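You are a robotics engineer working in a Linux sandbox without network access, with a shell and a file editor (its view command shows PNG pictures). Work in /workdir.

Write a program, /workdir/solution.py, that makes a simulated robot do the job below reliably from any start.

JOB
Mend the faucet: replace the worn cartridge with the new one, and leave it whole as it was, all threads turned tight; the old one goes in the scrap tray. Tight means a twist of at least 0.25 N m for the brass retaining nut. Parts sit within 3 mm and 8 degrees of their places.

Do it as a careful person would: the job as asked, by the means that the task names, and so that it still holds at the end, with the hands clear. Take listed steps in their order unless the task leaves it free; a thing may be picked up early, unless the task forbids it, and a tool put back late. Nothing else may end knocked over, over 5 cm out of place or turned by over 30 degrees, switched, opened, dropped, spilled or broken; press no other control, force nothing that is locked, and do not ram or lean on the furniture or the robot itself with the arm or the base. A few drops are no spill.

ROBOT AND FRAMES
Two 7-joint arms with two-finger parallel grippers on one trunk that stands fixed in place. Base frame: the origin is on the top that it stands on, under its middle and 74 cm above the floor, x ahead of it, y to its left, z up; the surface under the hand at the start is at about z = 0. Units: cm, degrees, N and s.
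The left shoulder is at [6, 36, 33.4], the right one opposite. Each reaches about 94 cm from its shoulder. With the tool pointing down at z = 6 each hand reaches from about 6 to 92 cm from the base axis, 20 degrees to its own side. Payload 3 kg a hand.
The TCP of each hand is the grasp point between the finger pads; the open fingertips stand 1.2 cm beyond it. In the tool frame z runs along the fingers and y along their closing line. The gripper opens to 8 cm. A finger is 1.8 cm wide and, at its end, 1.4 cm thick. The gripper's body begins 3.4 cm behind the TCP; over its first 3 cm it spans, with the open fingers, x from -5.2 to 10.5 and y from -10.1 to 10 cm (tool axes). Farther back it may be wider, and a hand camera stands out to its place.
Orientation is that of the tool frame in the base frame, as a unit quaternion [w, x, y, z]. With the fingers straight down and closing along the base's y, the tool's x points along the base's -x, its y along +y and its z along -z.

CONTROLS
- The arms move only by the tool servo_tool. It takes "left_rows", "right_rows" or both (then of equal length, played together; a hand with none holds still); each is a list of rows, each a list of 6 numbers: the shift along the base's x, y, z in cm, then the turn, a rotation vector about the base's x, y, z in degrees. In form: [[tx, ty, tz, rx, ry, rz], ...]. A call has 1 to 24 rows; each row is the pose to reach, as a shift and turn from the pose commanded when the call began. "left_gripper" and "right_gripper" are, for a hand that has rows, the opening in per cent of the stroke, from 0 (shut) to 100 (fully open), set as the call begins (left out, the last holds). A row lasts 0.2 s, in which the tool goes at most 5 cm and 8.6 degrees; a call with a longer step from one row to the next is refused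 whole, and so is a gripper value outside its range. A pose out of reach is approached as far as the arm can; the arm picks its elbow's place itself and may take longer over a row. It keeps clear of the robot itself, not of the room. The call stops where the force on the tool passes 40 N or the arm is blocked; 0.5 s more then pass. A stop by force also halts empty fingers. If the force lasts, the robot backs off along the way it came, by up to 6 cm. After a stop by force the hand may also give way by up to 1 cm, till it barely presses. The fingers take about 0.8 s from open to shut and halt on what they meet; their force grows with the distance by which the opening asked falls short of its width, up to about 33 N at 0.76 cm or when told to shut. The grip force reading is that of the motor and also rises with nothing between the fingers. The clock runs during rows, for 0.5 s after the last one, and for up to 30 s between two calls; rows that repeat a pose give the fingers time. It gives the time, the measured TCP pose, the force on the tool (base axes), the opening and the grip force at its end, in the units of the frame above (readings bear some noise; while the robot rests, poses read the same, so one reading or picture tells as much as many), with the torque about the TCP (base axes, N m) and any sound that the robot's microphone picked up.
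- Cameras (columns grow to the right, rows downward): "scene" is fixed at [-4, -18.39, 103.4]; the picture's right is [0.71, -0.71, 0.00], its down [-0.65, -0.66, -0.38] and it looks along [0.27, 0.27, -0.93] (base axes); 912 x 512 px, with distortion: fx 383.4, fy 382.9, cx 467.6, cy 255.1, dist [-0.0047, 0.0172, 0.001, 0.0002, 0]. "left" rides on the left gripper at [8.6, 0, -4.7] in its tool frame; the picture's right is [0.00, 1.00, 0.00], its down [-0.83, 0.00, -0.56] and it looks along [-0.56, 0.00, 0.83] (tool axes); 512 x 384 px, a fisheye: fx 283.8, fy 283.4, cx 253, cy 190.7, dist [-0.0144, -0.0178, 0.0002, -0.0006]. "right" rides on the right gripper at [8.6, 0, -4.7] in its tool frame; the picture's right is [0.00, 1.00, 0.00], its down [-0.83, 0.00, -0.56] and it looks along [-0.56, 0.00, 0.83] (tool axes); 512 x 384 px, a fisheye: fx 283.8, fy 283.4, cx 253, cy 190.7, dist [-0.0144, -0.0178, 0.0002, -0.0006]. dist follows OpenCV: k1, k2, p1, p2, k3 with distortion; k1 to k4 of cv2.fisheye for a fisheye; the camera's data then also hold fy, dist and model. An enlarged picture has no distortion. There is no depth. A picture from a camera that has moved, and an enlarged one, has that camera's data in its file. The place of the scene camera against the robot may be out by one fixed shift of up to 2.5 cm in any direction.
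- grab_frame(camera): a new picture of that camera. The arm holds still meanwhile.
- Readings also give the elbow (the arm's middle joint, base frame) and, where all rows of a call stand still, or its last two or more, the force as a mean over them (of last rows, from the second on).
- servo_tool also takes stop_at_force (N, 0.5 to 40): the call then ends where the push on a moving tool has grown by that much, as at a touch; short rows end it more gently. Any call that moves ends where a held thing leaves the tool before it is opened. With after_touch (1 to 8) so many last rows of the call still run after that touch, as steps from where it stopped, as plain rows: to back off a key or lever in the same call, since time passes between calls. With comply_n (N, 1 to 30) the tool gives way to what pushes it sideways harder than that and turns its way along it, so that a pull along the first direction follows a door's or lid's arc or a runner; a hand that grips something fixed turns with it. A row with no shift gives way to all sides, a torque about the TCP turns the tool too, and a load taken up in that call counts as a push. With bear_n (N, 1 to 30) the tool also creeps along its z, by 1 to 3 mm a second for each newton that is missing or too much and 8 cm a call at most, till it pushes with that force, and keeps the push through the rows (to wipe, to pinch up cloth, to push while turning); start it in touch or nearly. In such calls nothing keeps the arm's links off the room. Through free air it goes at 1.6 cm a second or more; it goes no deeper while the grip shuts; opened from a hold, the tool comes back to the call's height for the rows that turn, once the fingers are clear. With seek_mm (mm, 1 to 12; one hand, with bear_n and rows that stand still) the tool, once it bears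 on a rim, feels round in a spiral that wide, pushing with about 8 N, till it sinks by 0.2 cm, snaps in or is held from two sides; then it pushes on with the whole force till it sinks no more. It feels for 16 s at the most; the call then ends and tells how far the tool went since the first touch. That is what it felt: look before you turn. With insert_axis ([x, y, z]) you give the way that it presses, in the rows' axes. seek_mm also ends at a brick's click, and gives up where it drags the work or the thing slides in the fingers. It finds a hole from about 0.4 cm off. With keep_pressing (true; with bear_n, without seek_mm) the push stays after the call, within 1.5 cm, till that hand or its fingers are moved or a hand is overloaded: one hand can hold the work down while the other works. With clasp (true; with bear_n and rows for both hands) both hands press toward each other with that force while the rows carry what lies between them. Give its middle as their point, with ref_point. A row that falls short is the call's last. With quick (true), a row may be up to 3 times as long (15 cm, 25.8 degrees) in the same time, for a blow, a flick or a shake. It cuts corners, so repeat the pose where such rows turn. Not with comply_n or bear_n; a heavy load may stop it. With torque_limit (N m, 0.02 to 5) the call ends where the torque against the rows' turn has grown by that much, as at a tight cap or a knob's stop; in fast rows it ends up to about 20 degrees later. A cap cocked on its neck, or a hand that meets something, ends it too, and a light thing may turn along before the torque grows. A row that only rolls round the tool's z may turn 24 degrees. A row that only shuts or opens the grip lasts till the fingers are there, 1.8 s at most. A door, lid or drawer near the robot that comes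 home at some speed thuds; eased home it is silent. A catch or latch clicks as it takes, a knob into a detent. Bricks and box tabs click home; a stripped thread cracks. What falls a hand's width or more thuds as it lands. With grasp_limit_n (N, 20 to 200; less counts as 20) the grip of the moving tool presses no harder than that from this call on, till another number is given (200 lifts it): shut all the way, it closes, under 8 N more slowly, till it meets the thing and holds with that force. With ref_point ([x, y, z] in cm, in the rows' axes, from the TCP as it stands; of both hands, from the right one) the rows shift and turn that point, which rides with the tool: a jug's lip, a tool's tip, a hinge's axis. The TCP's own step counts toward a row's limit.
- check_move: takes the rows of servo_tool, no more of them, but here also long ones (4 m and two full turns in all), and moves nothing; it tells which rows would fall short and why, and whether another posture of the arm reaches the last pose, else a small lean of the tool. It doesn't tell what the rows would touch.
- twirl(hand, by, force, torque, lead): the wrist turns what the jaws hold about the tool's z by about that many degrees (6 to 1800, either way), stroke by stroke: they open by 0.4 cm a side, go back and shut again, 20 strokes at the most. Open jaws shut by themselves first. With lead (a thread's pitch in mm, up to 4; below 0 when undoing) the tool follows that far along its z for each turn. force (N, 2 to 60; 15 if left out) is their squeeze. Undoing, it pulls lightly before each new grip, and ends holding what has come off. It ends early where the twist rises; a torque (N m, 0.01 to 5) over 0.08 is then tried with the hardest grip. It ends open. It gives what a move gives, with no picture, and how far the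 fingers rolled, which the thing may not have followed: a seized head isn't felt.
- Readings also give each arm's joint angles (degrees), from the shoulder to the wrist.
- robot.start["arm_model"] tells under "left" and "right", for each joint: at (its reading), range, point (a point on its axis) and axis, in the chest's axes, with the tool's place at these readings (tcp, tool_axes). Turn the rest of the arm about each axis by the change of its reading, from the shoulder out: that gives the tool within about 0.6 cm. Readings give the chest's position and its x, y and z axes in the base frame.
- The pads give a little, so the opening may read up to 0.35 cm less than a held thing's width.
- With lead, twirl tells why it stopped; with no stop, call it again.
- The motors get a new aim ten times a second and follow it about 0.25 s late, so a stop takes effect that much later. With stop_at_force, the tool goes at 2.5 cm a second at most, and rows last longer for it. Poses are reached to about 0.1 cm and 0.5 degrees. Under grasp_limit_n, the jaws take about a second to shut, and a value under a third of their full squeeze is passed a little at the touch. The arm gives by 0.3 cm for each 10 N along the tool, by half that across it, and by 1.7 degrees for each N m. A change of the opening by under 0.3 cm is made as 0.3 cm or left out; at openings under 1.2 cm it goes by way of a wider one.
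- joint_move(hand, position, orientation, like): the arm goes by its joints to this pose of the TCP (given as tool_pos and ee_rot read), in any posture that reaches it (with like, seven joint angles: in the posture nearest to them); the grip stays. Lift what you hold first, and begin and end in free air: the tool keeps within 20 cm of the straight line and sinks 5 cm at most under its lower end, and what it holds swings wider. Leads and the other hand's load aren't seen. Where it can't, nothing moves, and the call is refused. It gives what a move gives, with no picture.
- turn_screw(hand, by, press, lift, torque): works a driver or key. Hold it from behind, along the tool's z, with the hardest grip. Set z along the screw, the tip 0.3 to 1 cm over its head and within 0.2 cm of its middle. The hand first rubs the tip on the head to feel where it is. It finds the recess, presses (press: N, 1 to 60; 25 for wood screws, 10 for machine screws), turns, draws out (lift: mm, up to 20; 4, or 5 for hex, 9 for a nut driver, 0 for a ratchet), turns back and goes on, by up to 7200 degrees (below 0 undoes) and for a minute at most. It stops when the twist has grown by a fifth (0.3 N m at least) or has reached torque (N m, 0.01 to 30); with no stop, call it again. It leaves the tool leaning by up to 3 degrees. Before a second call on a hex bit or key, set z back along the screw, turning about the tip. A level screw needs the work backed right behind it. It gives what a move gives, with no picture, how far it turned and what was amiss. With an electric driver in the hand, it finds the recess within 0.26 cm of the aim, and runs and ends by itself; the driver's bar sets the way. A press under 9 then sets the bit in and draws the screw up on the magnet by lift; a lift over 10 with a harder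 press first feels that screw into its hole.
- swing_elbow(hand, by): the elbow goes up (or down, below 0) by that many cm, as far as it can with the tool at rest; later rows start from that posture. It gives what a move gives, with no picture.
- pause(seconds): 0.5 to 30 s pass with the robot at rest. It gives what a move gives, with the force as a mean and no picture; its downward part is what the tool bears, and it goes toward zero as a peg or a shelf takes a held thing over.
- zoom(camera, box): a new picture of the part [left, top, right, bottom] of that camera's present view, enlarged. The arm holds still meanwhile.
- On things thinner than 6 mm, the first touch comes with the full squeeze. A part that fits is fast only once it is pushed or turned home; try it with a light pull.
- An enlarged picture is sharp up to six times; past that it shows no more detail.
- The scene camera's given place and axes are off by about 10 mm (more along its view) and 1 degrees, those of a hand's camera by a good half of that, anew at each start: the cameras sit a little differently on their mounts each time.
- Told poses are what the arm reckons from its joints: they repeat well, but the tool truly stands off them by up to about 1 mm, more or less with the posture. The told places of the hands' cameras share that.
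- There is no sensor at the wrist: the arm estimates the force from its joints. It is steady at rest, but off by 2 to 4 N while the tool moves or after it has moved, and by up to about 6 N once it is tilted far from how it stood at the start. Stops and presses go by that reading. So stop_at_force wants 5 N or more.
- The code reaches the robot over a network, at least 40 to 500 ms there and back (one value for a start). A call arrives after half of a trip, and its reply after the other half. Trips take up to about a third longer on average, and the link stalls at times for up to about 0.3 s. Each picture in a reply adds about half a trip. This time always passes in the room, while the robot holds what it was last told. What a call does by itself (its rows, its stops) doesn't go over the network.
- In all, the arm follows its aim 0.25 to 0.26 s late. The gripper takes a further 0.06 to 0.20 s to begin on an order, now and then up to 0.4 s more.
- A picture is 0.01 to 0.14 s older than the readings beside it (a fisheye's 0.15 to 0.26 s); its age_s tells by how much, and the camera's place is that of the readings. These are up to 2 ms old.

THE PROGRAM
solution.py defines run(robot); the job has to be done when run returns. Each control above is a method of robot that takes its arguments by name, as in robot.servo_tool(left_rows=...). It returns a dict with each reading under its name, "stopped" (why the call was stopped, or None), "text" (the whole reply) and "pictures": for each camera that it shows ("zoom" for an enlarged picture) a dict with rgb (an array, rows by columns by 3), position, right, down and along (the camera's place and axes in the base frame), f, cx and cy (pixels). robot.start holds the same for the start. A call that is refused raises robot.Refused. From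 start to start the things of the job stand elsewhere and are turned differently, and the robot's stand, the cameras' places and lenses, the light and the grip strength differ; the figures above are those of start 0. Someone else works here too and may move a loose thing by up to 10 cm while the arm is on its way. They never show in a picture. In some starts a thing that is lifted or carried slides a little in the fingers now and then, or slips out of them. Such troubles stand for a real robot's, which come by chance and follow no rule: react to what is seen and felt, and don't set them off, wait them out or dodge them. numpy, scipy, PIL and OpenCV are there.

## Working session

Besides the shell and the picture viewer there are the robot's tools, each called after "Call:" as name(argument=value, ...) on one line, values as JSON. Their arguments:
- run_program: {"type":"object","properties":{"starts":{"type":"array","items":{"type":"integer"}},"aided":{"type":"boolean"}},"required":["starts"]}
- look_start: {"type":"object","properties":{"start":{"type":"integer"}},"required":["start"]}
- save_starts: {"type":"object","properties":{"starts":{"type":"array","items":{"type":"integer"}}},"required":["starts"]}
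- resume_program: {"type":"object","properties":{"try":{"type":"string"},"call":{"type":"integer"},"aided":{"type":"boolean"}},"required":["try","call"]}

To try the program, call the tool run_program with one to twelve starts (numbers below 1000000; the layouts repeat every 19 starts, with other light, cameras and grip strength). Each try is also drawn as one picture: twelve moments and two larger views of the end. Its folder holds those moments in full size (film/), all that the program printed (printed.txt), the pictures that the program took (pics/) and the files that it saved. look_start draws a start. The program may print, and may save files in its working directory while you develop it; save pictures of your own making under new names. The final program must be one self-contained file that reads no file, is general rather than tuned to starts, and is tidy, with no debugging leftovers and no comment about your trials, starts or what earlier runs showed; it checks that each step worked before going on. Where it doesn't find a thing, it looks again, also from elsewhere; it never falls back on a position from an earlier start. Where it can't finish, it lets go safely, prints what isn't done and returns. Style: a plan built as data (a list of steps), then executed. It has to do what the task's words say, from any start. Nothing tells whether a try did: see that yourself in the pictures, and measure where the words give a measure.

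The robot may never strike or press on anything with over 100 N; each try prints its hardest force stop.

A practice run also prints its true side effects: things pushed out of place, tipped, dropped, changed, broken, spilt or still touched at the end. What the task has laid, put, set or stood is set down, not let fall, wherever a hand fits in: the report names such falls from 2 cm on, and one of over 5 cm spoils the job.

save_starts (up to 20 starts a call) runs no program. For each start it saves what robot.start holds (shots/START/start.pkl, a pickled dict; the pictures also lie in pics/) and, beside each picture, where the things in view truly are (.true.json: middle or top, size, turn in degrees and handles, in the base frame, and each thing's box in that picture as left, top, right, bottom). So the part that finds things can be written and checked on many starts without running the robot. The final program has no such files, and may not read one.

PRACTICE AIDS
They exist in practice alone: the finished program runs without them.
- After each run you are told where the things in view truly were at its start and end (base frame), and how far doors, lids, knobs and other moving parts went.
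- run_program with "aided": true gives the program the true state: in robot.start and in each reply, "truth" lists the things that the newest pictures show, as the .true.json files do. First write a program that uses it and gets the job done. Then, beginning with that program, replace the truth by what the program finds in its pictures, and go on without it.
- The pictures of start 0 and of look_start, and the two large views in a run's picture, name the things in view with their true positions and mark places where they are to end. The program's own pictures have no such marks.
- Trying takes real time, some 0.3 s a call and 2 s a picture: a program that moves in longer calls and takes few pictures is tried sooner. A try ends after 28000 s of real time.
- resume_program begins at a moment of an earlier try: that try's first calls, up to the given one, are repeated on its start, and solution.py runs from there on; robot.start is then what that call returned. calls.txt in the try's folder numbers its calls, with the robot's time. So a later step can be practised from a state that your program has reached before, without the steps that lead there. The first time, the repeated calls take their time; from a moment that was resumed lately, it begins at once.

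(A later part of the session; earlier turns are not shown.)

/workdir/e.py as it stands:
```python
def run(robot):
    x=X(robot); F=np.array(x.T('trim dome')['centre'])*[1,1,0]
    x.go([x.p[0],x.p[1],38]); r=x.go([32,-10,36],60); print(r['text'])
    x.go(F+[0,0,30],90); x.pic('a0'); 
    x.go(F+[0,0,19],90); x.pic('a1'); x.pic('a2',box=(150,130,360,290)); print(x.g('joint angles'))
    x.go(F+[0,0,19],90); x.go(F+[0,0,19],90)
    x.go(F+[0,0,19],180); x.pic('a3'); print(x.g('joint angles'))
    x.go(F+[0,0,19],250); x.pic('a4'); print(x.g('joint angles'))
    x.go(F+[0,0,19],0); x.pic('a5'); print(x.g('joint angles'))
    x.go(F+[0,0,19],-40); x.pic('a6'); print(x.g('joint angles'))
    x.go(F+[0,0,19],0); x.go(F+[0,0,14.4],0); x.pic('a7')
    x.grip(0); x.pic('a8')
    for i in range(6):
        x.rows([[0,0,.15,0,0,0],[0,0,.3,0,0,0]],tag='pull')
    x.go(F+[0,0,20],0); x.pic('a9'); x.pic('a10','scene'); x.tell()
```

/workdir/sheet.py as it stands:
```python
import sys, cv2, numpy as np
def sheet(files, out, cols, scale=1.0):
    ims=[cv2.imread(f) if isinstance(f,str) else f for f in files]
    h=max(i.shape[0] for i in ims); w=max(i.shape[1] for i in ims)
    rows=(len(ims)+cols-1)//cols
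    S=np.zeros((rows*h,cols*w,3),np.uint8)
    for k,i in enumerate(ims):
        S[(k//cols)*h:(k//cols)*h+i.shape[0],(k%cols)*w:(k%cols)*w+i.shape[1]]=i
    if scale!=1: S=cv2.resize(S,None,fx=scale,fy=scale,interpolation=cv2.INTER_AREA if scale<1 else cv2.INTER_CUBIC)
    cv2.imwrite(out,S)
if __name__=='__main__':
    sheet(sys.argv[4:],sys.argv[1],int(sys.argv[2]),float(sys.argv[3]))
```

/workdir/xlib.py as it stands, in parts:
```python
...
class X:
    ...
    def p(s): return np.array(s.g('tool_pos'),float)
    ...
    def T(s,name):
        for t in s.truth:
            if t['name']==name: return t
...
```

View /workdir/v/a.png

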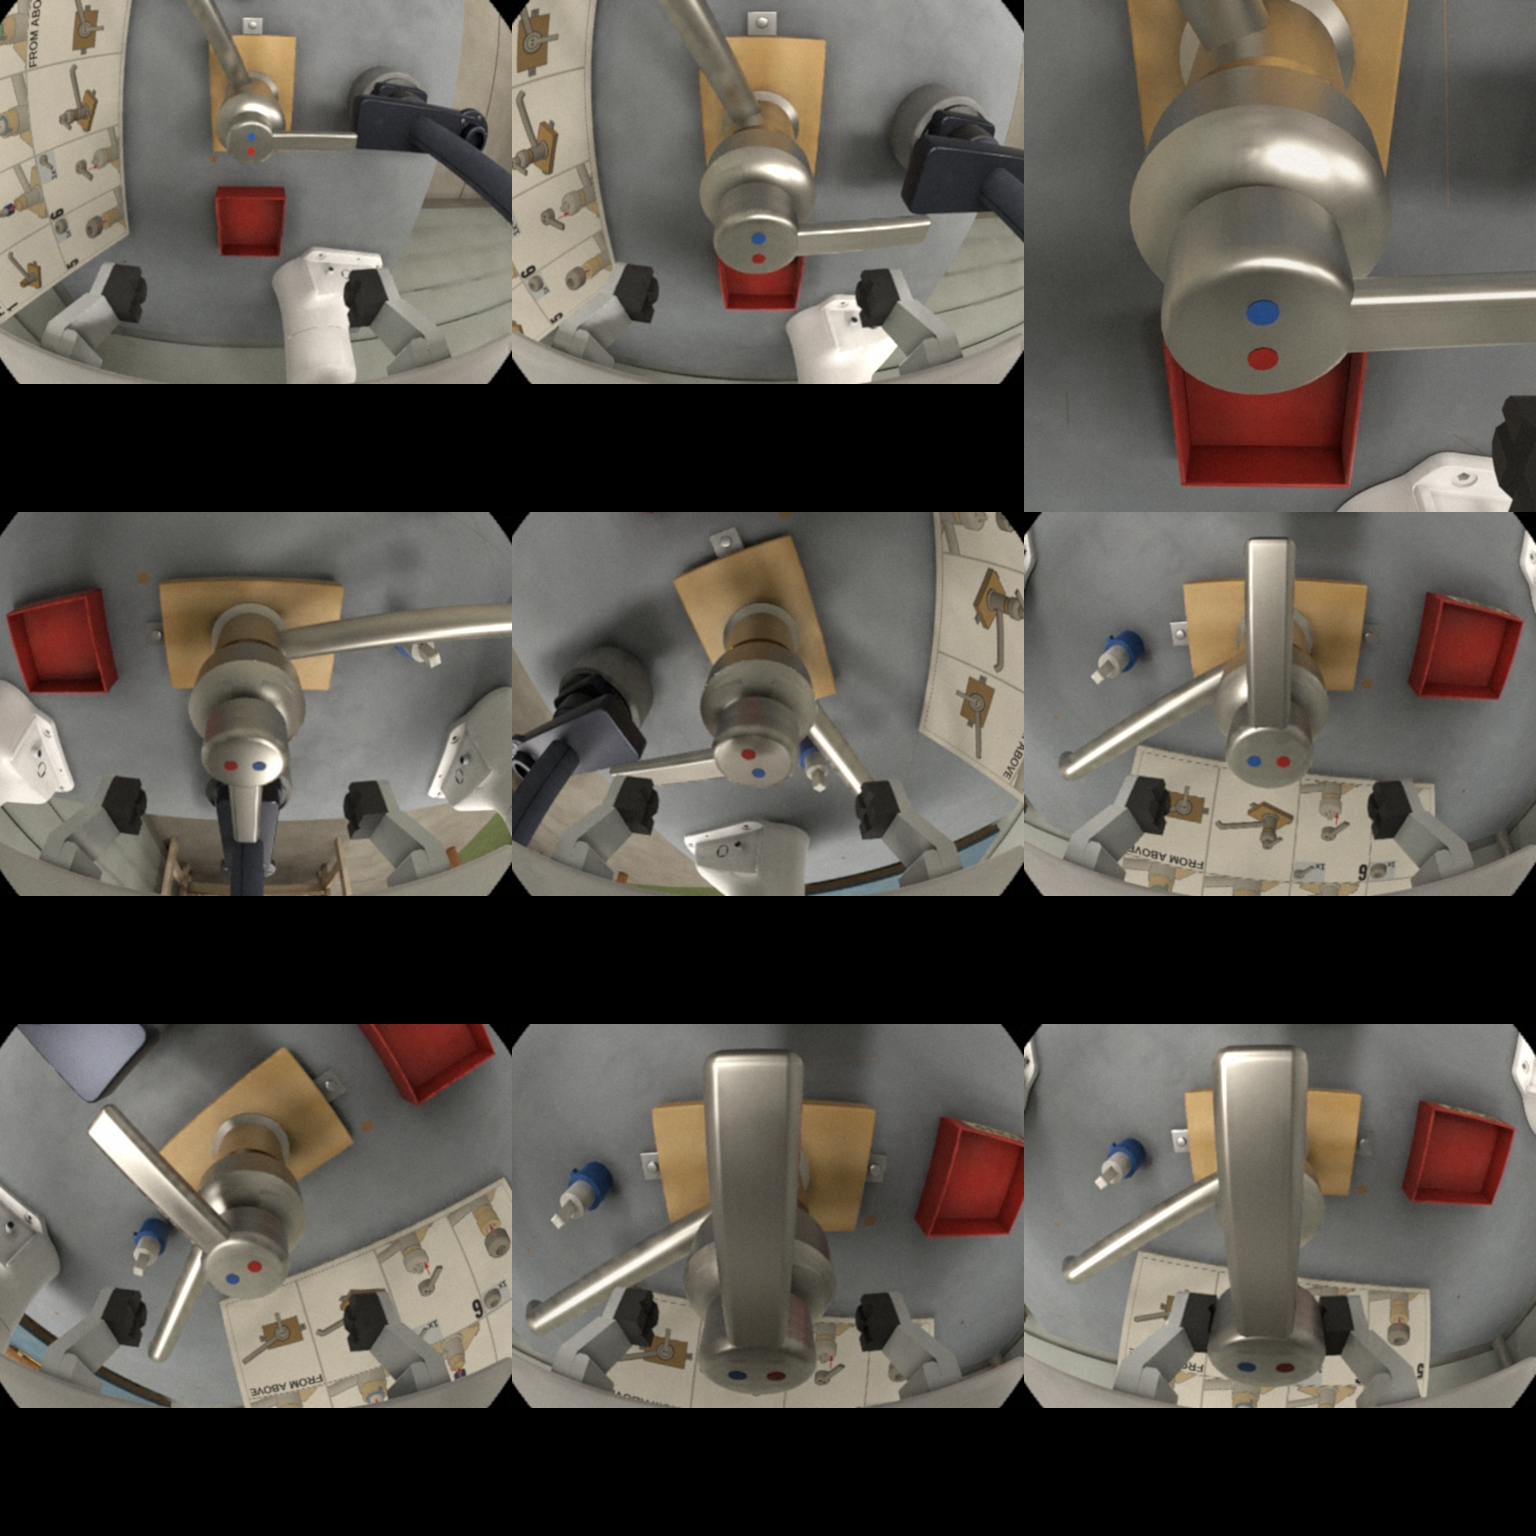

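```bash
cd /workdir
cat > an1.py <<'EOF'
import pickle, numpy as np, cv2, sys
from scipy.spatial.transform import Rotation as Rot
np.set_printoptions(precision=3, suppress=True, linewidth=160)
R='runs/003_start1/'
for n in ['a0','a1','a2','a3','a4','a5','a6','a7','a8','a9']:
    d=pickle.load(open(R+n+'.pkl','rb')); p=d['pic']
    C=np.array([p['right'],p['down'],p['along']]).T
    print(n, d['p'], d['R'].T@(p['position']-d['p']), Rot.from_matrix(d['R'].T@C).as_rotvec(degrees=True), p['f'],p['cx'],p['cy'],p.get('fy'),p['rgb'].shape,p['age_s'])
import glob
for s in range(19):
    d=pickle.load(open(f'shots/{s}/start.pkl','rb')); p=d['pictures']['right']
    w,x,y,z=d['right_ee_rot']; Rm=Rot.from_quat([x,y,z,w]).as_matrix(); C=np.array([p['right'],p['down'],p['along']]).T
    print(s, Rm.T@(p['position']-d['right_tool_pos']), Rot.from_matrix(Rm.T@C).as_rotvec(degrees=True), p['f'],p['cx'],p['cy'],p['rgb'].shape,p.get('model'), d['right_ee_rot'], d['right_width'], d['pictures']['scene']['f'], d['pictures']['scene']['rgb'].shape)
EOF
python3 an1.py; python3 sheet.py v/a.png 4 0.8 shots/{2,3,5,6,8,9,12,13,14,15,16,18}/pics/000_right.png
```

```text
a0 [17.51 -0.06 29.93] [ 8.607  0.006 -4.761] [-26.819 -26.967  86.944] 283.8 253.0 190.7 283.4 (384, 512, 3) 0.195
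a1 [17.48  0.06 19.13] [ 8.59  -0.024 -4.74 ] [-26.873 -26.802  87.022] 283.8 253.0 190.7 283.4 (384, 512, 3) 0.202
a2 [17.48  0.06 19.13] [ 8.6   -0.004 -4.69 ] [-26.889 -26.817  87.013] 627.5 250.3 206.2 None (512, 512, 3) 0.192
a3 [17.49  0.   18.99] [ 8.6    0.022 -4.75 ] [-26.726 -26.784  87.181] 283.8 253.0 190.7 283.4 (384, 512, 3) 0.22
a4 [17.5  0.  19. ] [ 8.538  0.034 -4.746] [-26.78  -26.771  87.165] 283.8 253.0 190.7 283.4 (384, 512, 3) 0.201
a5 [17.5  -0.   18.98] [ 8.569 -0.026 -4.726] [-26.837 -26.774  87.065] 283.8 253.0 190.7 283.4 (384, 512, 3) 0.213
a6 [17.53 -0.01 19.  ] [ 8.551 -0.035 -4.742] [-26.795 -26.847  87.016] 283.8 253.0 190.7 283.4 (384, 512, 3) 0.21
a7 [17.54 -0.04 14.41] [ 8.55  -0.029 -4.75 ] [-26.814 -26.797  87.073] 283.8 253.0 190.7 283.4 (384, 512, 3) 0.214
a8 [17.56  0.04 14.66] [ 8.549 -0.088 -4.743] [-26.85  -26.712  87.001] 283.8 253.0 190.7 283.4 (384, 512, 3) 0.222
a9 [17.45 -0.03 20.07] [ 8.589 -0.013 -4.716] [-26.871 -26.813  87.127] 283.8 253.0 190.7 283.4 (384, 512, 3) 0.22
0 [ 8.63 -0.01 -4.73] [-26.86  -26.818  87.169] 283.8 253.0 190.7 (384, 512, 3) fisheye [0.0, 0.0, 1.0, 0.0] 8.0 383.4 (512, 912, 3)
1 [ 8.57 -0.04 -4.76] [-26.857 -26.809  87.069] 283.8 253.0 190.7 (384, 512, 3) fisheye [0.0, 0.0, 1.0, 0.0] 8.0 483.6 (512, 912, 3)
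2 [ 8.56  -0.033 -4.75 ] [-26.772 -26.806  87.15 ] 283.8 253.0 190.7 (384, 512, 3) fisheye [0.0, -0.001, 1.0, 0.0] 8.0 350.6 (512, 912, 3)
3 [ 8.57 -0.05 -4.74] [-26.851 -26.828  87.177] 283.8 253.0 190.7 (384, 512, 3) fisheye [0.0, 0.0, 1.0, 0.0] 7.99 443.2 (512, 912, 3)
4 [ 8.53 -0.04 -4.74] [-26.926 -26.865  87.027] 283.8 253.0 190.7 (384, 512, 3) fisheye [0.0, 0.0, 1.0, 0.0] 7.99 340.8 (512, 912, 3)
5 [ 8.55 -0.03 -4.74] [-26.813 -26.799  87.   ] 283.8 253.0 190.7 (384, 512, 3) fisheye [0.0, 0.0, 1.0, 0.0] 7.99 516.4 (512, 912, 3)
6 [ 8.62   0.017 -4.76 ] [-26.727 -26.798  86.955] 283.8 253.0 190.7 (384, 512, 3) fisheye [0.0, -0.001, 1.0, 0.0] 7.99 693.6 (512, 912, 3)
7 [ 8.55  -0.052 -4.77 ] [-26.762 -26.731  87.039] 283.8 253.0 190.7 (384, 512, 3) fisheye [0.0, -0.001, 1.0, -0.001] 8.0 658.4 (512, 912, 3)
8 [ 8.54  0.02 -4.77] [-26.788 -26.769  87.02 ] 283.8 253.0 190.7 (384, 512, 3) fisheye [0.0, 0.0, 1.0, 0.0] 8.0 378.7 (512, 912, 3)
9 [ 8.61  0.01 -4.74] [-26.749 -26.821  87.189] 283.8 253.0 190.7 (384, 512, 3) fisheye [0.0, 0.0, 1.0, 0.0] 7.99 422.8 (512, 912, 3)
10 [ 8.599 -0.027 -4.743] [-26.878 -26.934  87.051] 283.8 253.0 190.7 (384, 512, 3) fisheye [-0.001, 0.001, 1.0, 0.0] 8.0 390.2 (512, 912, 3)
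11 [ 8.61  0.03 -4.75] [-26.851 -26.721  87.043] 283.8 253.0 190.7 (384, 512, 3) fisheye [0.0, 0.0, 1.0, 0.0] 7.99 570.7 (512, 912, 3)
12 [ 8.63  -0.035 -4.743] [-26.934 -26.848  87.012] 283.8 253.0 190.7 (384, 512, 3) fisheye [-0.001, -0.002, 1.0, -0.002] 8.01 433.9 (512, 912, 3)
13 [ 8.54  0.01 -4.75] [-26.722 -26.815  87.101] 283.8 253.0 190.7 (384, 512, 3) fisheye [0.0, 0.0, 1.0, 0.0] 7.99 493.4 (512, 912, 3)
14 [ 8.54  0.02 -4.75] [-26.868 -26.686  87.115] 283.8 253.0 190.7 (384, 512, 3) fisheye [0.0, 0.0, 1.0, 0.0] 8.0 565.9 (512, 912, 3)
15 [ 8.6  -0.06 -4.76] [-26.851 -26.703  87.061] 283.8 253.0 190.7 (384, 512, 3) fisheye [0.0, 0.0, 1.0, 0.0] 7.99 503.2 (512, 912, 3)
16 [ 8.59 -0.02 -4.74] [-26.806 -26.792  87.144] 283.8 253.0 190.7 (384, 512, 3) fisheye [0.0, 0.0, 1.0, 0.0] 8.0 693.6 (512, 912, 3)
17 [ 8.539 -0.013 -4.736] [-26.937 -26.92   87.046] 283.8 253.0 190.7 (384, 512, 3) fisheye [-0.002, -0.001, 1.0, 0.0] 8.01 438.8 (512, 912, 3)
18 [ 8.561 -0.041 -4.757] [-26.731 -26.866  87.023] 283.8 253.0 190.7 (384, 512, 3) fisheye [0.001, 0.0, 1.0, 0.001] 8.0 588.1 (512, 912, 3)
```

View /workdir/v/a.png

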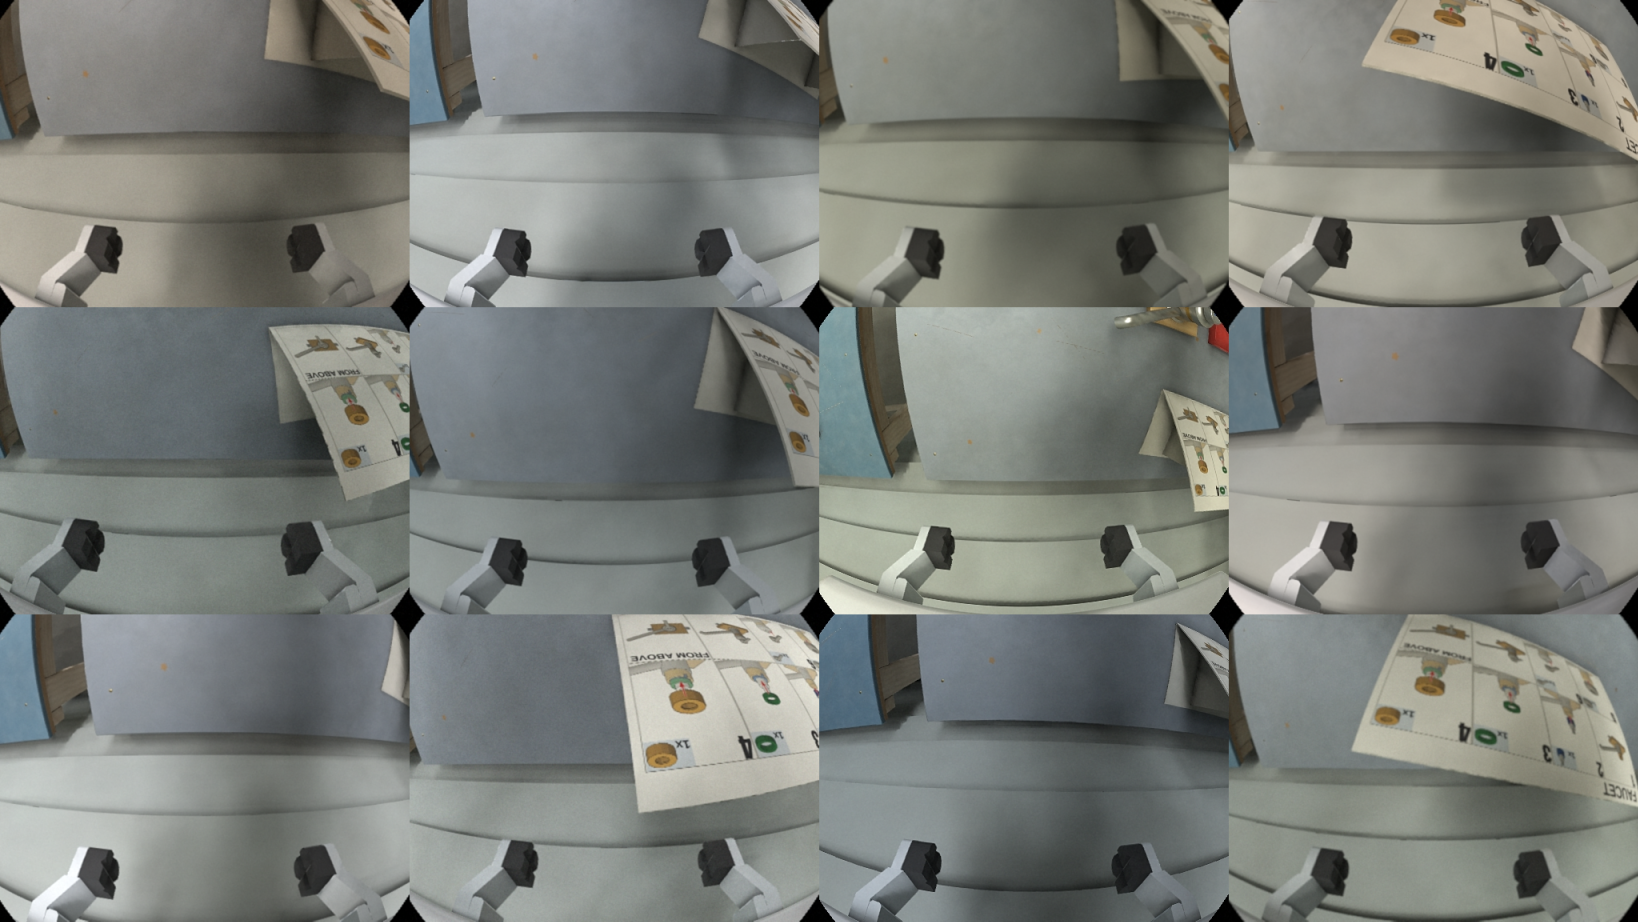

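```bash
cd /workdir; cat > xlib.py <<'EOF'
import numpy as np, cv2, pickle
from scipy.spatial.transform import Rotation as Rot
np.set_printoptions(precision=3, suppress=True, linewidth=160)
DOWN=Rot.from_quat([0,1,0,0])
MT=np.array([8.575,-0.017,-4.745]); MR=Rot.from_rotvec([-26.825,-26.805,87.075],degrees=True)
def ori(yaw,tilt=0): return Rot.from_euler('z',yaw,degrees=True)*DOWN*Rot.from_euler('y',tilt,degrees=True)
class X:
    def __init__(s,robot,hand='right'):
        s.r=robot; s.h=hand; s.last=robot.start; s.truth=robot.start.get('truth',[]); s.sync()
    def sync(s):
        p,R=s.camtool(s.r.grab_frame(camera=s.h)['pictures'][s.h]); s.cp=p; s.cR=R; s.cy=s.yaw
    def camtool(s,p):
        R=Rot.from_matrix(np.array([p['right'],p['down'],p['along']]).T)*MR.inv()
        return p['position']-R.apply(MT),R
    def g(s,k): return s.last[s.h+'_'+k]
    @property
    def p(s): return np.array(s.g('tool_pos'),float)
    @property
    def R(s):
        w,x,y,z=s.g('ee_rot'); return Rot.from_quat([x,y,z,w])
    @property
    def yaw(s):
        m=s.R.as_matrix(); y=np.degrees(np.arctan2(-m[1,0],-m[0,0]))
        j=s.g('joint angles'); p=s.p
        est=np.degrees(np.arctan2(p[1]+36,p[0]-6))-j[6]
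        return y+360*round((est-y)/360)
    def take(s,r,tag=''):
        if s.h+'_tool_pos' in r: s.last=r
        if r.get('truth'): s.truth=r['truth']
        extra={k:v for k,v in r.items() if not k.startswith(('left','right','chest')) and k not in('text','pictures','truth','time_s','stopped')}
        if tag: print(f"{tag} t={r.get('time_s')} p={s.p} y={s.yaw:.1f} F={s.g('ft_force')} Tz={s.g('wrist_torque')[2]} w={s.g('width')} gf={s.g('grasp_force')}",r['stopped'] or '',extra or '')
        return r
    def rows(s,rows,grip=None,tag='',**kw):
        a={s.h+'_rows':[[float(v) for v in r] for r in rows]}
        if grip is not None: a[s.h+'_gripper']=float(np.clip(grip/8*100,0,100))
        r=s.take(s.r.servo_tool(**a,**kw),tag)
        if r['stopped'] or 'bear_n' in kw or 'comply_n' in kw: s.sync()
        else:
            s.cp=s.cp+np.array(rows[-1][:3]); s.cR=Rot.from_rotvec(rows[-1][3:],degrees=True)*s.cR; s.cy+=rows[-1][5]
        return r
    def go(s,p=None,yaw=None,tilt=0,step=4.,grip=None,tag='',rstep=8,**kw):
        p=s.cp if p is None else np.array(p,float); yaw=s.cy if yaw is None else yaw
        while True:
            dy=yaw-s.cy; f=min(1,min(150,22*rstep)/max(abs(dy),1e-6), 23*step/max(np.linalg.norm(p-s.cp),1e-6)); ty=s.cy+dy*f
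            d=(p-s.cp)*f; rv=(ori(ty,tilt)*s.cR.inv()).as_rotvec(degrees=True)
            n=int(max(1,np.ceil(np.linalg.norm(d)/step),np.ceil(np.linalg.norm(rv)/rstep)))
            r=s.rows([np.r_[d,rv]*(i+1)/n for i in range(n)],grip,tag,**kw)
            if r['stopped']: return r
            s.cy=ty
            if f>=1: return r
    def z(s,z,**kw): return s.go([s.cp[0],s.cp[1],z],**kw)
    def grip(s,w,tag='grip',**kw): return s.rows([[0]*6],w,tag,**kw)
    def pic(s,name,cam=None,box=None):
        cam=cam or s.h
        r=s.r.grab_frame(camera=cam) if box is None else s.r.zoom(camera=cam,box=[float(b) for b in box])
        p=r['pictures'][cam if box is None else 'zoom']
        if r.get('truth'): s.truth=r['truth']
        cv2.imwrite(name+'.png',p['rgb'][:,:,::-1])
        pickle.dump(dict(pic=p,p=s.p,R=s.R.as_matrix(),cp=s.cp,cR=s.cR.as_matrix(),truth=r.get('truth'),w=s.g('width')),open(name+'.pkl','wb'))
        return p
    def at(s,name,P,half=70):
        c=(s.cR*MR).inv().apply(np.array(P)-s.cp-s.cR.apply(MT)); th=np.arctan2(np.hypot(c[0],c[1]),c[2]); u=c[:2]/np.hypot(c[0],c[1])*th*283.6+[253,190.7]
        u=np.clip(u,[half,half],[511-half,383-half])
        return s.pic(name,box=[u[0]-half,u[1]-half,u[0]+half,u[1]+half])
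    def T(s,name):
        for t in s.truth:
            if t['name']==name: return t
    def tell(s,*names):
        for t in s.truth:
            if (not names and t['name'] not in('leaflet','scrap tray')) or t['name'] in names: print('    ',*[v for k,v in t.items()])
EOF
cat > e.py <<'EOF'
def run(robot):
    x=X(robot); F=np.array(x.T('trim dome')['centre'])*[1,1,0]
    x.z(38); x.go([32,-10,36],60)
    k=0
    for d,yaw in [((0,0,26),60),((0,0,19),90),((0,0,19),90),((0,0,18.9),90),((4,0,19),90),((-3,-3,19),90),((0,0,19),180),((0,0,19),250),((0,0,24),180),((0,0,19),90),((0,0,19),0),((0,3,22),0)]:
        x.go(F+d,yaw); p=x.at(f'c{k}',F+[0,0,15.5],50); k+=1
        tp,tR=x.camtool(p)
        print(k,x.cp,'read-cmd',x.p-x.cp,(x.R*x.cR.inv()).as_rotvec(degrees=True),'cam-cmd',tp-x.cp,(tR*x.cR.inv()).as_rotvec(degrees=True))
    x.go([34,-30,22],90)
    for w in (8,6,4,2,1,0):
        x.z(2.6,grip=w); x.grip(w,tag='')
        x.z(0,step=.15,stop_at_force=6,tag=f'touch{w}'); r=x.take(robot.pause(seconds=.5),'pause')
        x.z(2.6); x.pic(f'f{w}',box=(100,200,400,383))
EOF
cat xlib.py e.py > solution.py
```

```text
(no output)
```

Call:
run_program(starts=[1], aided=true)

```text
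start 1: the program ran to its end; ended at 70 s after 70 calls; force stops 0; side effects: none; picture: runs/004_start1/film.png
truly, at the start (base frame, cm): cartridge middle [18.3, -14.8, 3.4], turned -58.0 degrees; faucet lever middle [14.2, 0.0, 14.8], turned -90.0 degrees; trim dome middle [17.5, 0.0, 11.9], turned -90.0 degrees; scrap tray top [17.5, 20.0, 0.4], turned -90.0 degrees; leaflet middle [44.9, 1.7, 13.3], turned -100.0 degrees
truly, at the end (base frame, cm): cartridge middle [18.3, -14.8, 3.4], turned -58.0 degrees; faucet lever middle [14.2, 0.0, 14.8], turned -90.0 degrees; trim dome middle [17.5, 0.0, 11.9], turned -90.0 degrees; scrap tray top [17.5, 20.0, 0.4], turned -90.0 degrees; leaflet middle [44.9, 1.7, 13.3], turned -100.0 degrees
1.24] y=90.1 F=[2.1, -2.4, -0.9] Tz=0.08 w=6.0 gf=0.1 stopped in row 11 (right hand): the force on the tool changed by as much as was asked; the commanded pose now lies on the row's line, as far along as the tool got {'stopped in row 11 (right hand)': "the force on the tool changed by as much as was asked; the commanded pose now lies on the row's line, as far along as the tool got"}
pause t=42.6 p=[ 34.   -30.03   1.24] y=90.1 F=[2.0, -2.2, -0.7] Tz=0.09 w=6.0 gf=0.1  
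touch4 t=48.0 p=[ 33.97 -30.01   1.24] y=89.6 F=[0.9, -1.1, -0.1] Tz=0.05 w=4.0 gf=0.0 stopped in row 11 (right hand): the force on the tool changed by as much as was asked; the commanded pose now lies on the row's line, as far along as the tool got {'stopped in row 11 (right hand)': "the force on the tool changed by as much as was asked; the commanded pose now lies on the row's line, as far along as the tool got"}
pause t=49.1 p=[ 33.97 -30.01   1.24] y=89.6 F=[0.7, -1.1, -0.1] Tz=0.05 w=4.0 gf=0.0  
touch2 t=54.5 p=[ 33.97 -29.99   1.23] y=89.7 F=[2.7, 1.8, 0.6] Tz=-0.05 w=2.0 gf=0.1 stopped in row 11 (right hand): the force on the tool changed by as much as was asked; the commanded pose now lies on the row's line, as far along as the tool got {'stopped in row 11 (right hand)': "the force on the tool changed by as much as was asked; the commanded pose now lies on the row's line, as far along as the tool got"}
pause t=55.6 p=[ 33.97 -30.01   1.23] y=89.7 F=[3.0, 1.7, 0.4] Tz=-0.06 w=2.0 gf=0.2  
touch1 t=61.0 p=[ 33.97 -29.99   1.23] y=89.7 F=[0.5, 0.4, 0.9] Tz=0.01 w=1.0 gf=0.1 stopped in row 11 (right hand): the force on the tool changed by as much as was asked; the commanded pose now lies on the row's line, as far along as the tool got {'stopped in row 11 (right hand)': "the force on the tool changed by as much as was asked; the commanded pose now lies on the row's line, as far along as the tool got"}
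pause t=62.1 p=[ 33.97 -30.     1.23] y=89.7 F=[0.5, 0.4, 0.7] Tz=0.02 w=1.0 gf=0.0  
touch0 t=67.5 p=[ 33.96 -29.99   1.24] y=89.6 F=[-0.1, -2.1, 0.9] Tz=-0.11 w=0.0 gf=34.1 stopped in row 12 (right hand): the force on the tool changed by as much as was asked; the commanded pose now lies on the row's line, as far along as the tool got {'stopped in row 12 (right hand)': "the force on the tool changed by as much as was asked; the commanded pose now lies on the row's line, as far along as the tool got"}
pause t=68.7 p=[ 33.96 -30.     1.24] y=89.6 F=[-0.3, -2.0, 1.2] Tz=-0.11 w=0.0 gf=34.3
```

```bash
cd /workdir; sed -i "s/k.startswith(('left','right','chest'))/k.startswith(('left','right','chest','stopped'))/; s/r\['stopped'\] or '',extra/(r['stopped'] or '')[:90],extra/" xlib.py; R=runs/004_start1; head -14 $R/printed.txt | cut -c1-200; python3 sheet.py v/a.png 6 0.55 $R/c{0,1,2,3,4,5,6,7,8,9,10,11}.png $R/f{8,6,4,2,1,0}.png
```

```text
1 [17.5  0.  26. ] read-cmd [-0.02 -0.03 -0.07] [-0.198 -0.115  0.001] cam-cmd [-0.01  -0.038 -0.048] [-0.145 -0.077 -0.005]
2 [17.5  0.  19. ] read-cmd [-0.05 -0.01 -0.04] [-0.162  0.324  0.162] cam-cmd [-0.035 -0.055 -0.07 ] [-0.236  0.255  0.178]
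3 [17.5  0.  19. ] read-cmd [-0.04 -0.05 -0.04] [-0.162  0.162  0.   ] cam-cmd [-0.031 -0.063 -0.057] [-0.212  0.216 -0.029]
4 [17.5  0.  18.9] read-cmd [-0.03 -0.04 -0.05] [-0.162  0.324  0.   ] cam-cmd [-0.029 -0.073 -0.068] [-0.222  0.219 -0.039]
5 [21.5  0.  19. ] read-cmd [ 0.02 -0.   -0.01] [-0.162  0.324  0.   ] cam-cmd [ 0.007 -0.073  0.023] [-0.215  0.263  0.027]
6 [14.5 -3.  19. ] read-cmd [ 0.05  0.01 -0.02] [ 0.081 -0.081 -0.162] cam-cmd [ 0.063 -0.028 -0.012] [ 0.085 -0.025 -0.184]
7 [17.5  0.  19. ] read-cmd [-0.03 -0.03 -0.04] [-0.115  0.115 -0.115] cam-cmd [-0.02  -0.049 -0.037] [-0.079  0.057  0.039]
8 [17.5  0.  19. ] read-cmd [-0.06 -0.01 -0.08] [ 0.066 -0.094  0.463] cam-cmd [-0.038 -0.029 -0.055] [ 0.043 -0.075  0.37 ]
9 [17.5  0.  24. ] read-cmd [-0.03  0.02  0.  ] [-0.    -0.229 -0.   ] cam-cmd [-0.026 -0.041 -0.019] [ 0.047 -0.225 -0.012]
10 [17.5  0.  19. ] read-cmd [ 0.04  0.06 -0.06] [-0.081  0.243 -0.162] cam-cmd [ 0.024 -0.004 -0.031] [-0.109  0.204 -0.051]
11 [17.5  0.  19. ] read-cmd [ 0.01  0.03 -0.05] [ 0.115  0.    -0.229] cam-cmd [-0.014 -0.03  -0.043] [ 0.124 -0.015 -0.251]
12 [17.5  3.  22. ] read-cmd [ 0.01 -0.05 -0.01] [ 0.    -0.115 -0.115] cam-cmd [ 0.019 -0.071  0.023] [ 0.048 -0.052 -0.078]
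touch8 t=34.8 p=[ 34.01 -29.93   1.25] y=90.1 F=[1.3, 0.5, -0.4] Tz=-0.01 w=8.0 gf=0.0 stopped in row 12 (right hand): the force on the tool changed by as much as was asked; the commanded pose now lie
pause t=35.9 p=[ 34.01 -29.94   1.25] y=90.1 F=[1.5, 0.2, -1.5] Tz=-0.02 w=8.0 gf=0.1  
```

View /workdir/v/a.png

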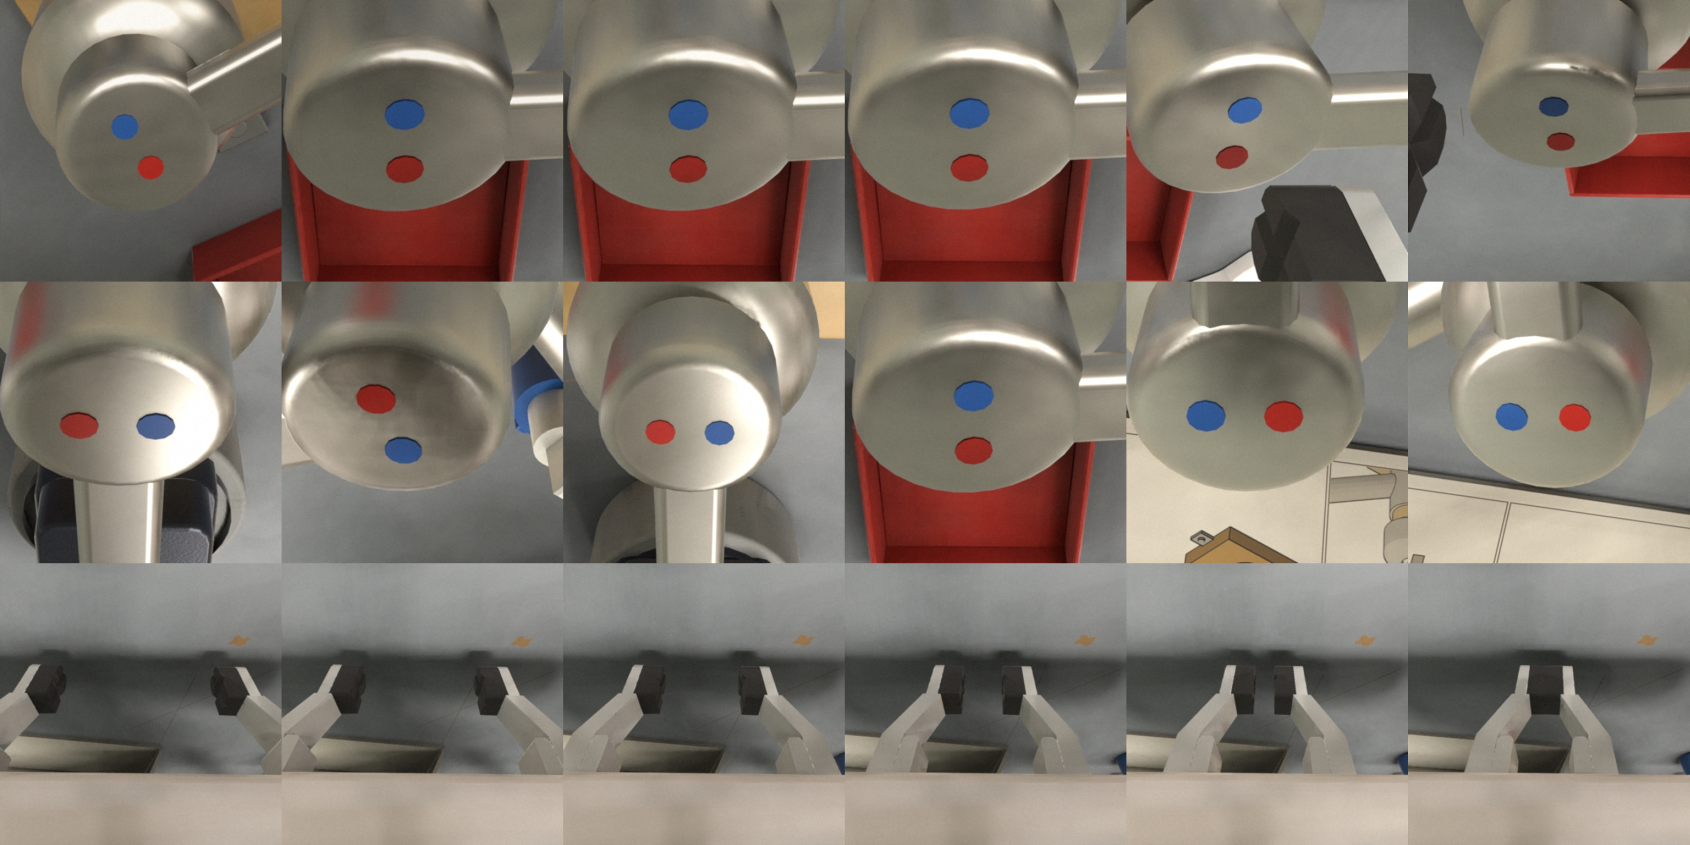

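```bash
cd /workdir; cat > an2.py <<'EOF'
import pickle, numpy as np, cv2, sys
from scipy.spatial.transform import Rotation as Rot
from scipy.optimize import least_squares
np.set_printoptions(precision=3, suppress=True, linewidth=160)
R='runs/004_start1/'
def dots(rgb):
    f=cv2.GaussianBlur(rgb.astype(np.float32),(0,0),1); out=[]
    for sc in ((f[...,0]-f[...,1])/(f[...,0]+f[...,1]+10),(f[...,2]-f[...,0])/(f[...,0]+f[...,2]+10)):
        n,l,st,c=cv2.connectedComponentsWithStats((sc>.2).astype(np.uint8))
        cs=[(np.hypot(*(c[i]-256)),c[i]) for i in range(1,n) if 800<st[i,4]<5000 and st[i,4]>.7*st[i,2]*st[i,3]]
        out.append(min(cs,key=lambda a:a[0])[1])
    return np.array(out)
D=[pickle.load(open(R+f'c{k}.pkl','rb')) for k in range(12)]
U=[dots(d['pic']['rgb']) for d in D]
MT=np.array([8.575,-0.017,-4.745]); MR=Rot.from_rotvec([-26.825,-26.805,87.075],degrees=True).as_matrix()
def res(q,mode):
    out=[]
    for d,u in zip(D,U):
        p=d['pic']; C=np.array([p['right'],p['down'],p['along']]).T; o=p['position']
        if mode=='read': C=d['R']@MR; o=d['p']+d['R']@MT
        if mode=='cmd': C=d['cR']@MR; o=d['cp']+d['cR']@MT
        if mode=='camrot_readpos': o=d['p']+C@MR.T@MT
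        o=o+C@q[:3]; C=C@Rot.from_rotvec(q[3:6],degrees=True).as_matrix()
        c=(q[6:12].reshape(2,3)-o)@C
        out.append(((c[:,:2]/c[:,2:]*p['f']+[p['cx'],p['cy']]-u)/p['f']*c[:,2:]*10).ravel())
    return np.r_[np.concatenate(out),q[:3]*.05/.5,q[3:6]*.05/.6]
for mode in ('cam','read','cmd','camrot_readpos'):
    s=least_squares(res,np.r_[np.zeros(6),17.5,.6,15.5,17.5,-.6,15.5],args=(mode,))
    print(mode,s.x, 'rms mm',np.sqrt((s.fun[:-6]**2).mean()))
    if mode=='cam': print(s.fun[:-6].reshape(-1,4)); print(np.sqrt(np.diag(np.linalg.inv(s.jac.T@s.jac)))*.1)
EOF
python3 an2.py
```

```text
cam [ 0.59   1.829 -2.809  0.039 -1.179 -0.375 17.367  0.58  18.901 17.35  -0.626 18.898] rms mm 0.21781415514996913
[[-0.145 -0.053 -0.227 -0.115]
 [ 0.15   0.094  0.142  0.133]
 [-0.079  0.043 -0.146  0.043]
 [-0.052  0.413 -0.119  0.397]
 [ 0.045  0.012 -0.011 -0.034]
 [ 0.161  0.112  0.124  0.142]
 [-0.229  0.163 -0.219  0.278]
 [ 0.424 -0.232  0.389 -0.226]
 [ 0.103  0.214  0.136  0.281]
 [-0.157 -0.531 -0.169 -0.496]
 [-0.123  0.08  -0.115 -0.019]
 [ 0.014 -0.318  0.102 -0.379]]
[0.02  0.433 0.646 0.067 0.081 0.067 0.004 0.004 0.777 0.004 0.004 0.777]
read [ 0.499  0.419 -0.89  -0.367 -0.774 -0.394 17.356  0.621 16.561 17.343 -0.589 16.555] rms mm 0.21713554237135219
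cmd [ 0.7   -0.163 -0.111 -0.415 -1.626 -0.055 17.379  0.634 15.596 17.353 -0.583 15.59 ] rms mm 0.2370342383958523
camrot_readpos [ 0.515  0.574 -1.126 -0.359 -0.835 -0.385 17.356  0.623 16.835 17.343 -0.587 16.829] rms mm 0.2233150692682538
```

```bash
cd /workdir
cat > e.py <<'EOF'
def run(robot):
    x=X(robot); F=np.array([17.37,0,0])
    x.z(38); x.go([32,-10,36],90); x.go(F+[0,0,22],180); x.z(14.8,grip=5.2); x.grip(0); x.at('l0',F+[0,0,14],90)
    x.z(17,step=.3,tag='pull'); x.z(20); x.at('l1',F+[0,0,16],90); x.tell()
    x.go([36,-30,20],180); x.z(3); x.z(1,step=.15,stop_at_force=6,tag='down'); x.grip(5.2); x.z(6); x.pic('l2'); x.tell()
    x.z(20,grip=8); x.go(F+[0,0,20],90); x.at('d0',F+[0,0,13],80); x.z(15.5);  x.at('d1',F+[0,0,13],90); x.tell()
    x.go(F+[3,0,20],180,tilt=-20); x.at('d2',F+[0,0,13],80)
    x.go(F+[0,0,20],90); x.z(11.8); x.grip(0); x.at('d3',F+[0,0,12],100)
    x.z(12.3,step=.1,tag='pull',stop_at_force=10); x.tell()
EOF
cat xlib.py e.py > solution.py
```

```text
(no output)
```

Call:
run_program(starts=[1], aided=true)

```text
start 1: the program ran to its end; ended at 38 s after 30 calls; force stops 0; side effects: faucet dome is still touched; picture: runs/005_start1/film.png
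truly, at the start (base frame, cm): cartridge middle [18.3, -14.8, 3.4], turned -58.0 degrees; faucet lever middle [14.2, 0.0, 14.8], turned -90.0 degrees; trim dome middle [17.5, 0.0, 11.9], turned -90.0 degrees; scrap tray top [17.5, 20.0, 0.4], turned -90.0 degrees; leaflet middle [44.9, 1.7, 13.3], turned -100.0 degrees
truly, at the end (base frame, cm): cartridge middle [18.3, -14.8, 3.4], turned -58.0 degrees; trim dome middle [17.4, 0.0, 12.0], turned -90.0 degrees; worn cartridge middle [17.3, 0.0, 11.9], turned -90.0 degrees; scrap tray top [17.5, 20.0, 0.4], turned -90.0 degrees; scrap tray middle [17.5, 20.0, 1.5], turned -90.0 degrees; leaflet middle [44.9, 1.7, 13.3], turned -100.0 degrees
grip t=9.2 p=[17.31  0.   14.78] y=180.1 F=[0.8, 0.2, -0.9] Tz=0.06 w=3.76 gf=44.0  
pull t=11.4 p=[17.3   0.03 16.97] y=180.1 F=[1.4, 0.4, -3.2] Tz=-0.01 w=3.76 gf=43.8  
     cartridge [18.3, -14.8, 3.4] [3.5, 3.9, 6.8] -58.0 0 [0.0, 6.8]
     pressure ring [17.5, 0.0, 11.6] [3.8, 3.6, 1.0] -90.0 0 [11.1, 12.1]
     faucet lever [14.2, 0.0, 20.0] [3.8, 10.4, 2.2] -90.0 4 [18.5, 21.5]
     brass retaining nut [17.5, 0.0, 11.2] [5.4, 5.1, 2.5] -90.0 0 [10.0, 12.5]
     trim dome [17.5, 0.0, 11.9] [6.2, 5.9, 3.1] -90.0 0 [10.4, 13.5]
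     worn cartridge [17.3, 0.0, 11.9] [3.5, 3.9, 6.8] -90.0 0 [8.5, 15.3]
down t=20.3 p=[ 35.97 -30.03   1.26] y=180.0 F=[2.8, 1.6, -1.0] Tz=-0.02 w=3.76 gf=43.4 stopped in row 14 (right hand): the force on the tool changed by as much as was asked; the 
grip t=21.3 p=[ 35.97 -29.99   1.27] y=180.0 F=[1.8, 0.6, -2.1] Tz=-0.06 w=5.16 gf=0.1  
     cartridge [18.3, -14.8, 3.4] [3.5, 3.9, 6.8] -58.0 0 [0.0, 6.8]
     pressure ring [17.5, 0.0, 11.6] [3.8, 3.6, 1.0] -90.0 0 [11.1, 12.1]
     faucet lever [32.9, -30.2, 1.1] [3.8, 10.4, 2.2] -90.0 0 [0.0, 2.2]
     brass retaining nut [17.5, 0.0, 11.2] [5.4, 5.1, 2.5] -90.0 0 [10.0, 12.5]
     trim dome [17.5, 0.0, 11.9] [6.2, 5.9, 3.1] -90.0 0 [10.4, 13.5]
     worn cartridge [17.3, 0.0, 11.9] [3.5, 3.9, 6.8] -90.0 0 [8.5, 15.3]
     cartridge [18.3, -14.8, 3.4] [3.5, 3.9, 6.8] -58.0 0 [0.0, 6.8]
     faucet lever [32.9, -30.2, 1.1] [3.8, 10.4, 2.2] -90.0 0 [0.0, 2.2]
     brass retaining nut [17.5, 0.0, 11.2] [5.4, 5.1, 2.5] -90.0 0 [10.0, 12.5]
     trim dome [17.5, 0.0, 11.9] [6.2, 5.9, 3.1] -90.0 0 [10.4, 13.5]
     worn cartridge [17.3, 0.0, 11.9] [3.5, 3.9, 6.8] -90.0 0 [8.5, 15.3]
grip t=36.8 p=[17.37  0.14 11.9 ] y=90.0 F=[1.1, -1.5, 4.2] Tz=-0.05 w=5.82 gf=44.2  {'heard': 'pop'}
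pull t=38.1 p=[17.45  0.1  12.07] y=89.8 F=[4.1, 1.8, 0.3] Tz=-0.09 w=5.82 gf=44.1 stopped in row 4 (right hand): the force on the tool changed by as much as was asked; the  
     cartridge [18.3, -14.8, 3.4] [3.5, 3.9, 6.8] -58.0 0 [0.0, 6.8]
     faucet lever [32.9, -30.2, 1.1] [3.8, 10.4, 2.2] -90.0 0 [0.0, 2.2]
     trim dome [17.4, 0.0, 12.0] [6.2, 5.9, 3.1] -90.0 0 [10.5, 13.6]
     worn cartridge [17.3, 0.0, 11.9] [3.5, 3.9, 6.8] -90.0 0 [8.5, 15.3]
```

```bash
cd /workdir; R=$(ls -d runs/* | tail -1); cat $R/printed.txt; tail -2 $R/calls.txt; python3 sheet.py v/a.png 4 0.9 $R/{l0,l1,l2,d0,d1,d2,d3}.png
```

```text
grip t=9.2 p=[17.31  0.   14.78] y=180.1 F=[0.8, 0.2, -0.9] Tz=0.06 w=3.76 gf=44.0  
pull t=11.4 p=[17.3   0.03 16.97] y=180.1 F=[1.4, 0.4, -3.2] Tz=-0.01 w=3.76 gf=43.8  
     cartridge [18.3, -14.8, 3.4] [3.5, 3.9, 6.8] -58.0 0 [0.0, 6.8]
     pressure ring [17.5, 0.0, 11.6] [3.8, 3.6, 1.0] -90.0 0 [11.1, 12.1]
     faucet lever [14.2, 0.0, 20.0] [3.8, 10.4, 2.2] -90.0 4 [18.5, 21.5]
     brass retaining nut [17.5, 0.0, 11.2] [5.4, 5.1, 2.5] -90.0 0 [10.0, 12.5]
     trim dome [17.5, 0.0, 11.9] [6.2, 5.9, 3.1] -90.0 0 [10.4, 13.5]
     worn cartridge [17.3, 0.0, 11.9] [3.5, 3.9, 6.8] -90.0 0 [8.5, 15.3]
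down t=20.3 p=[ 35.97 -30.03   1.26] y=180.0 F=[2.8, 1.6, -1.0] Tz=-0.02 w=3.76 gf=43.4 stopped in row 14 (right hand): the force on the tool changed by as much as was asked; the 
grip t=21.3 p=[ 35.97 -29.99   1.27] y=180.0 F=[1.8, 0.6, -2.1] Tz=-0.06 w=5.16 gf=0.1  
     cartridge [18.3, -14.8, 3.4] [3.5, 3.9, 6.8] -58.0 0 [0.0, 6.8]
     pressure ring [17.5, 0.0, 11.6] [3.8, 3.6, 1.0] -90.0 0 [11.1, 12.1]
     faucet lever [32.9, -30.2, 1.1] [3.8, 10.4, 2.2] -90.0 0 [0.0, 2.2]
     brass retaining nut [17.5, 0.0, 11.2] [5.4, 5.1, 2.5] -90.0 0 [10.0, 12.5]
     trim dome [17.5, 0.0, 11.9] [6.2, 5.9, 3.1] -90.0 0 [10.4, 13.5]
     worn cartridge [17.3, 0.0, 11.9] [3.5, 3.9, 6.8] -90.0 0 [8.5, 15.3]
     cartridge [18.3, -14.8, 3.4] [3.5, 3.9, 6.8] -58.0 0 [0.0, 6.8]
     faucet lever [32.9, -30.2, 1.1] [3.8, 10.4, 2.2] -90.0 0 [0.0, 2.2]
     brass retaining nut [17.5, 0.0, 11.2] [5.4, 5.1, 2.5] -90.0 0 [10.0, 12.5]
     trim dome [17.5, 0.0, 11.9] [6.2, 5.9, 3.1] -90.0 0 [10.4, 13.5]
     worn cartridge [17.3, 0.0, 11.9] [3.5, 3.9, 6.8] -90.0 0 [8.5, 15.3]
grip t=36.8 p=[17.37  0.14 11.9 ] y=90.0 F=[1.1, -1.5, 4.2] Tz=-0.05 w=5.82 gf=44.2  {'heard': 'pop'}
pull t=38.1 p=[17.45  0.1  12.07] y=89.8 F=[4.1, 1.8, 0.3] Tz=-0.09 w=5.82 gf=44.1 stopped in row 4 (right hand): the force on the tool changed by as much as was asked; the  
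     cartridge [18.3, -14.8, 3.4] [3.5, 3.9, 6.8] -58.0 0 [0.0, 6.8]
     faucet lever [32.9, -30.2, 1.1] [3.8, 10.4, 2.2] -90.0 0 [0.0, 2.2]
     trim dome [17.4, 0.0, 12.0] [6.2, 5.9, 3.1] -90.0 0 [10.5, 13.6]
     worn cartridge [17.3, 0.0, 11.9] [3.5, 3.9, 6.8] -90.0 0 [8.5, 15.3]
29 38.1 s servo_tool
30 38.2 s grab_frame
```

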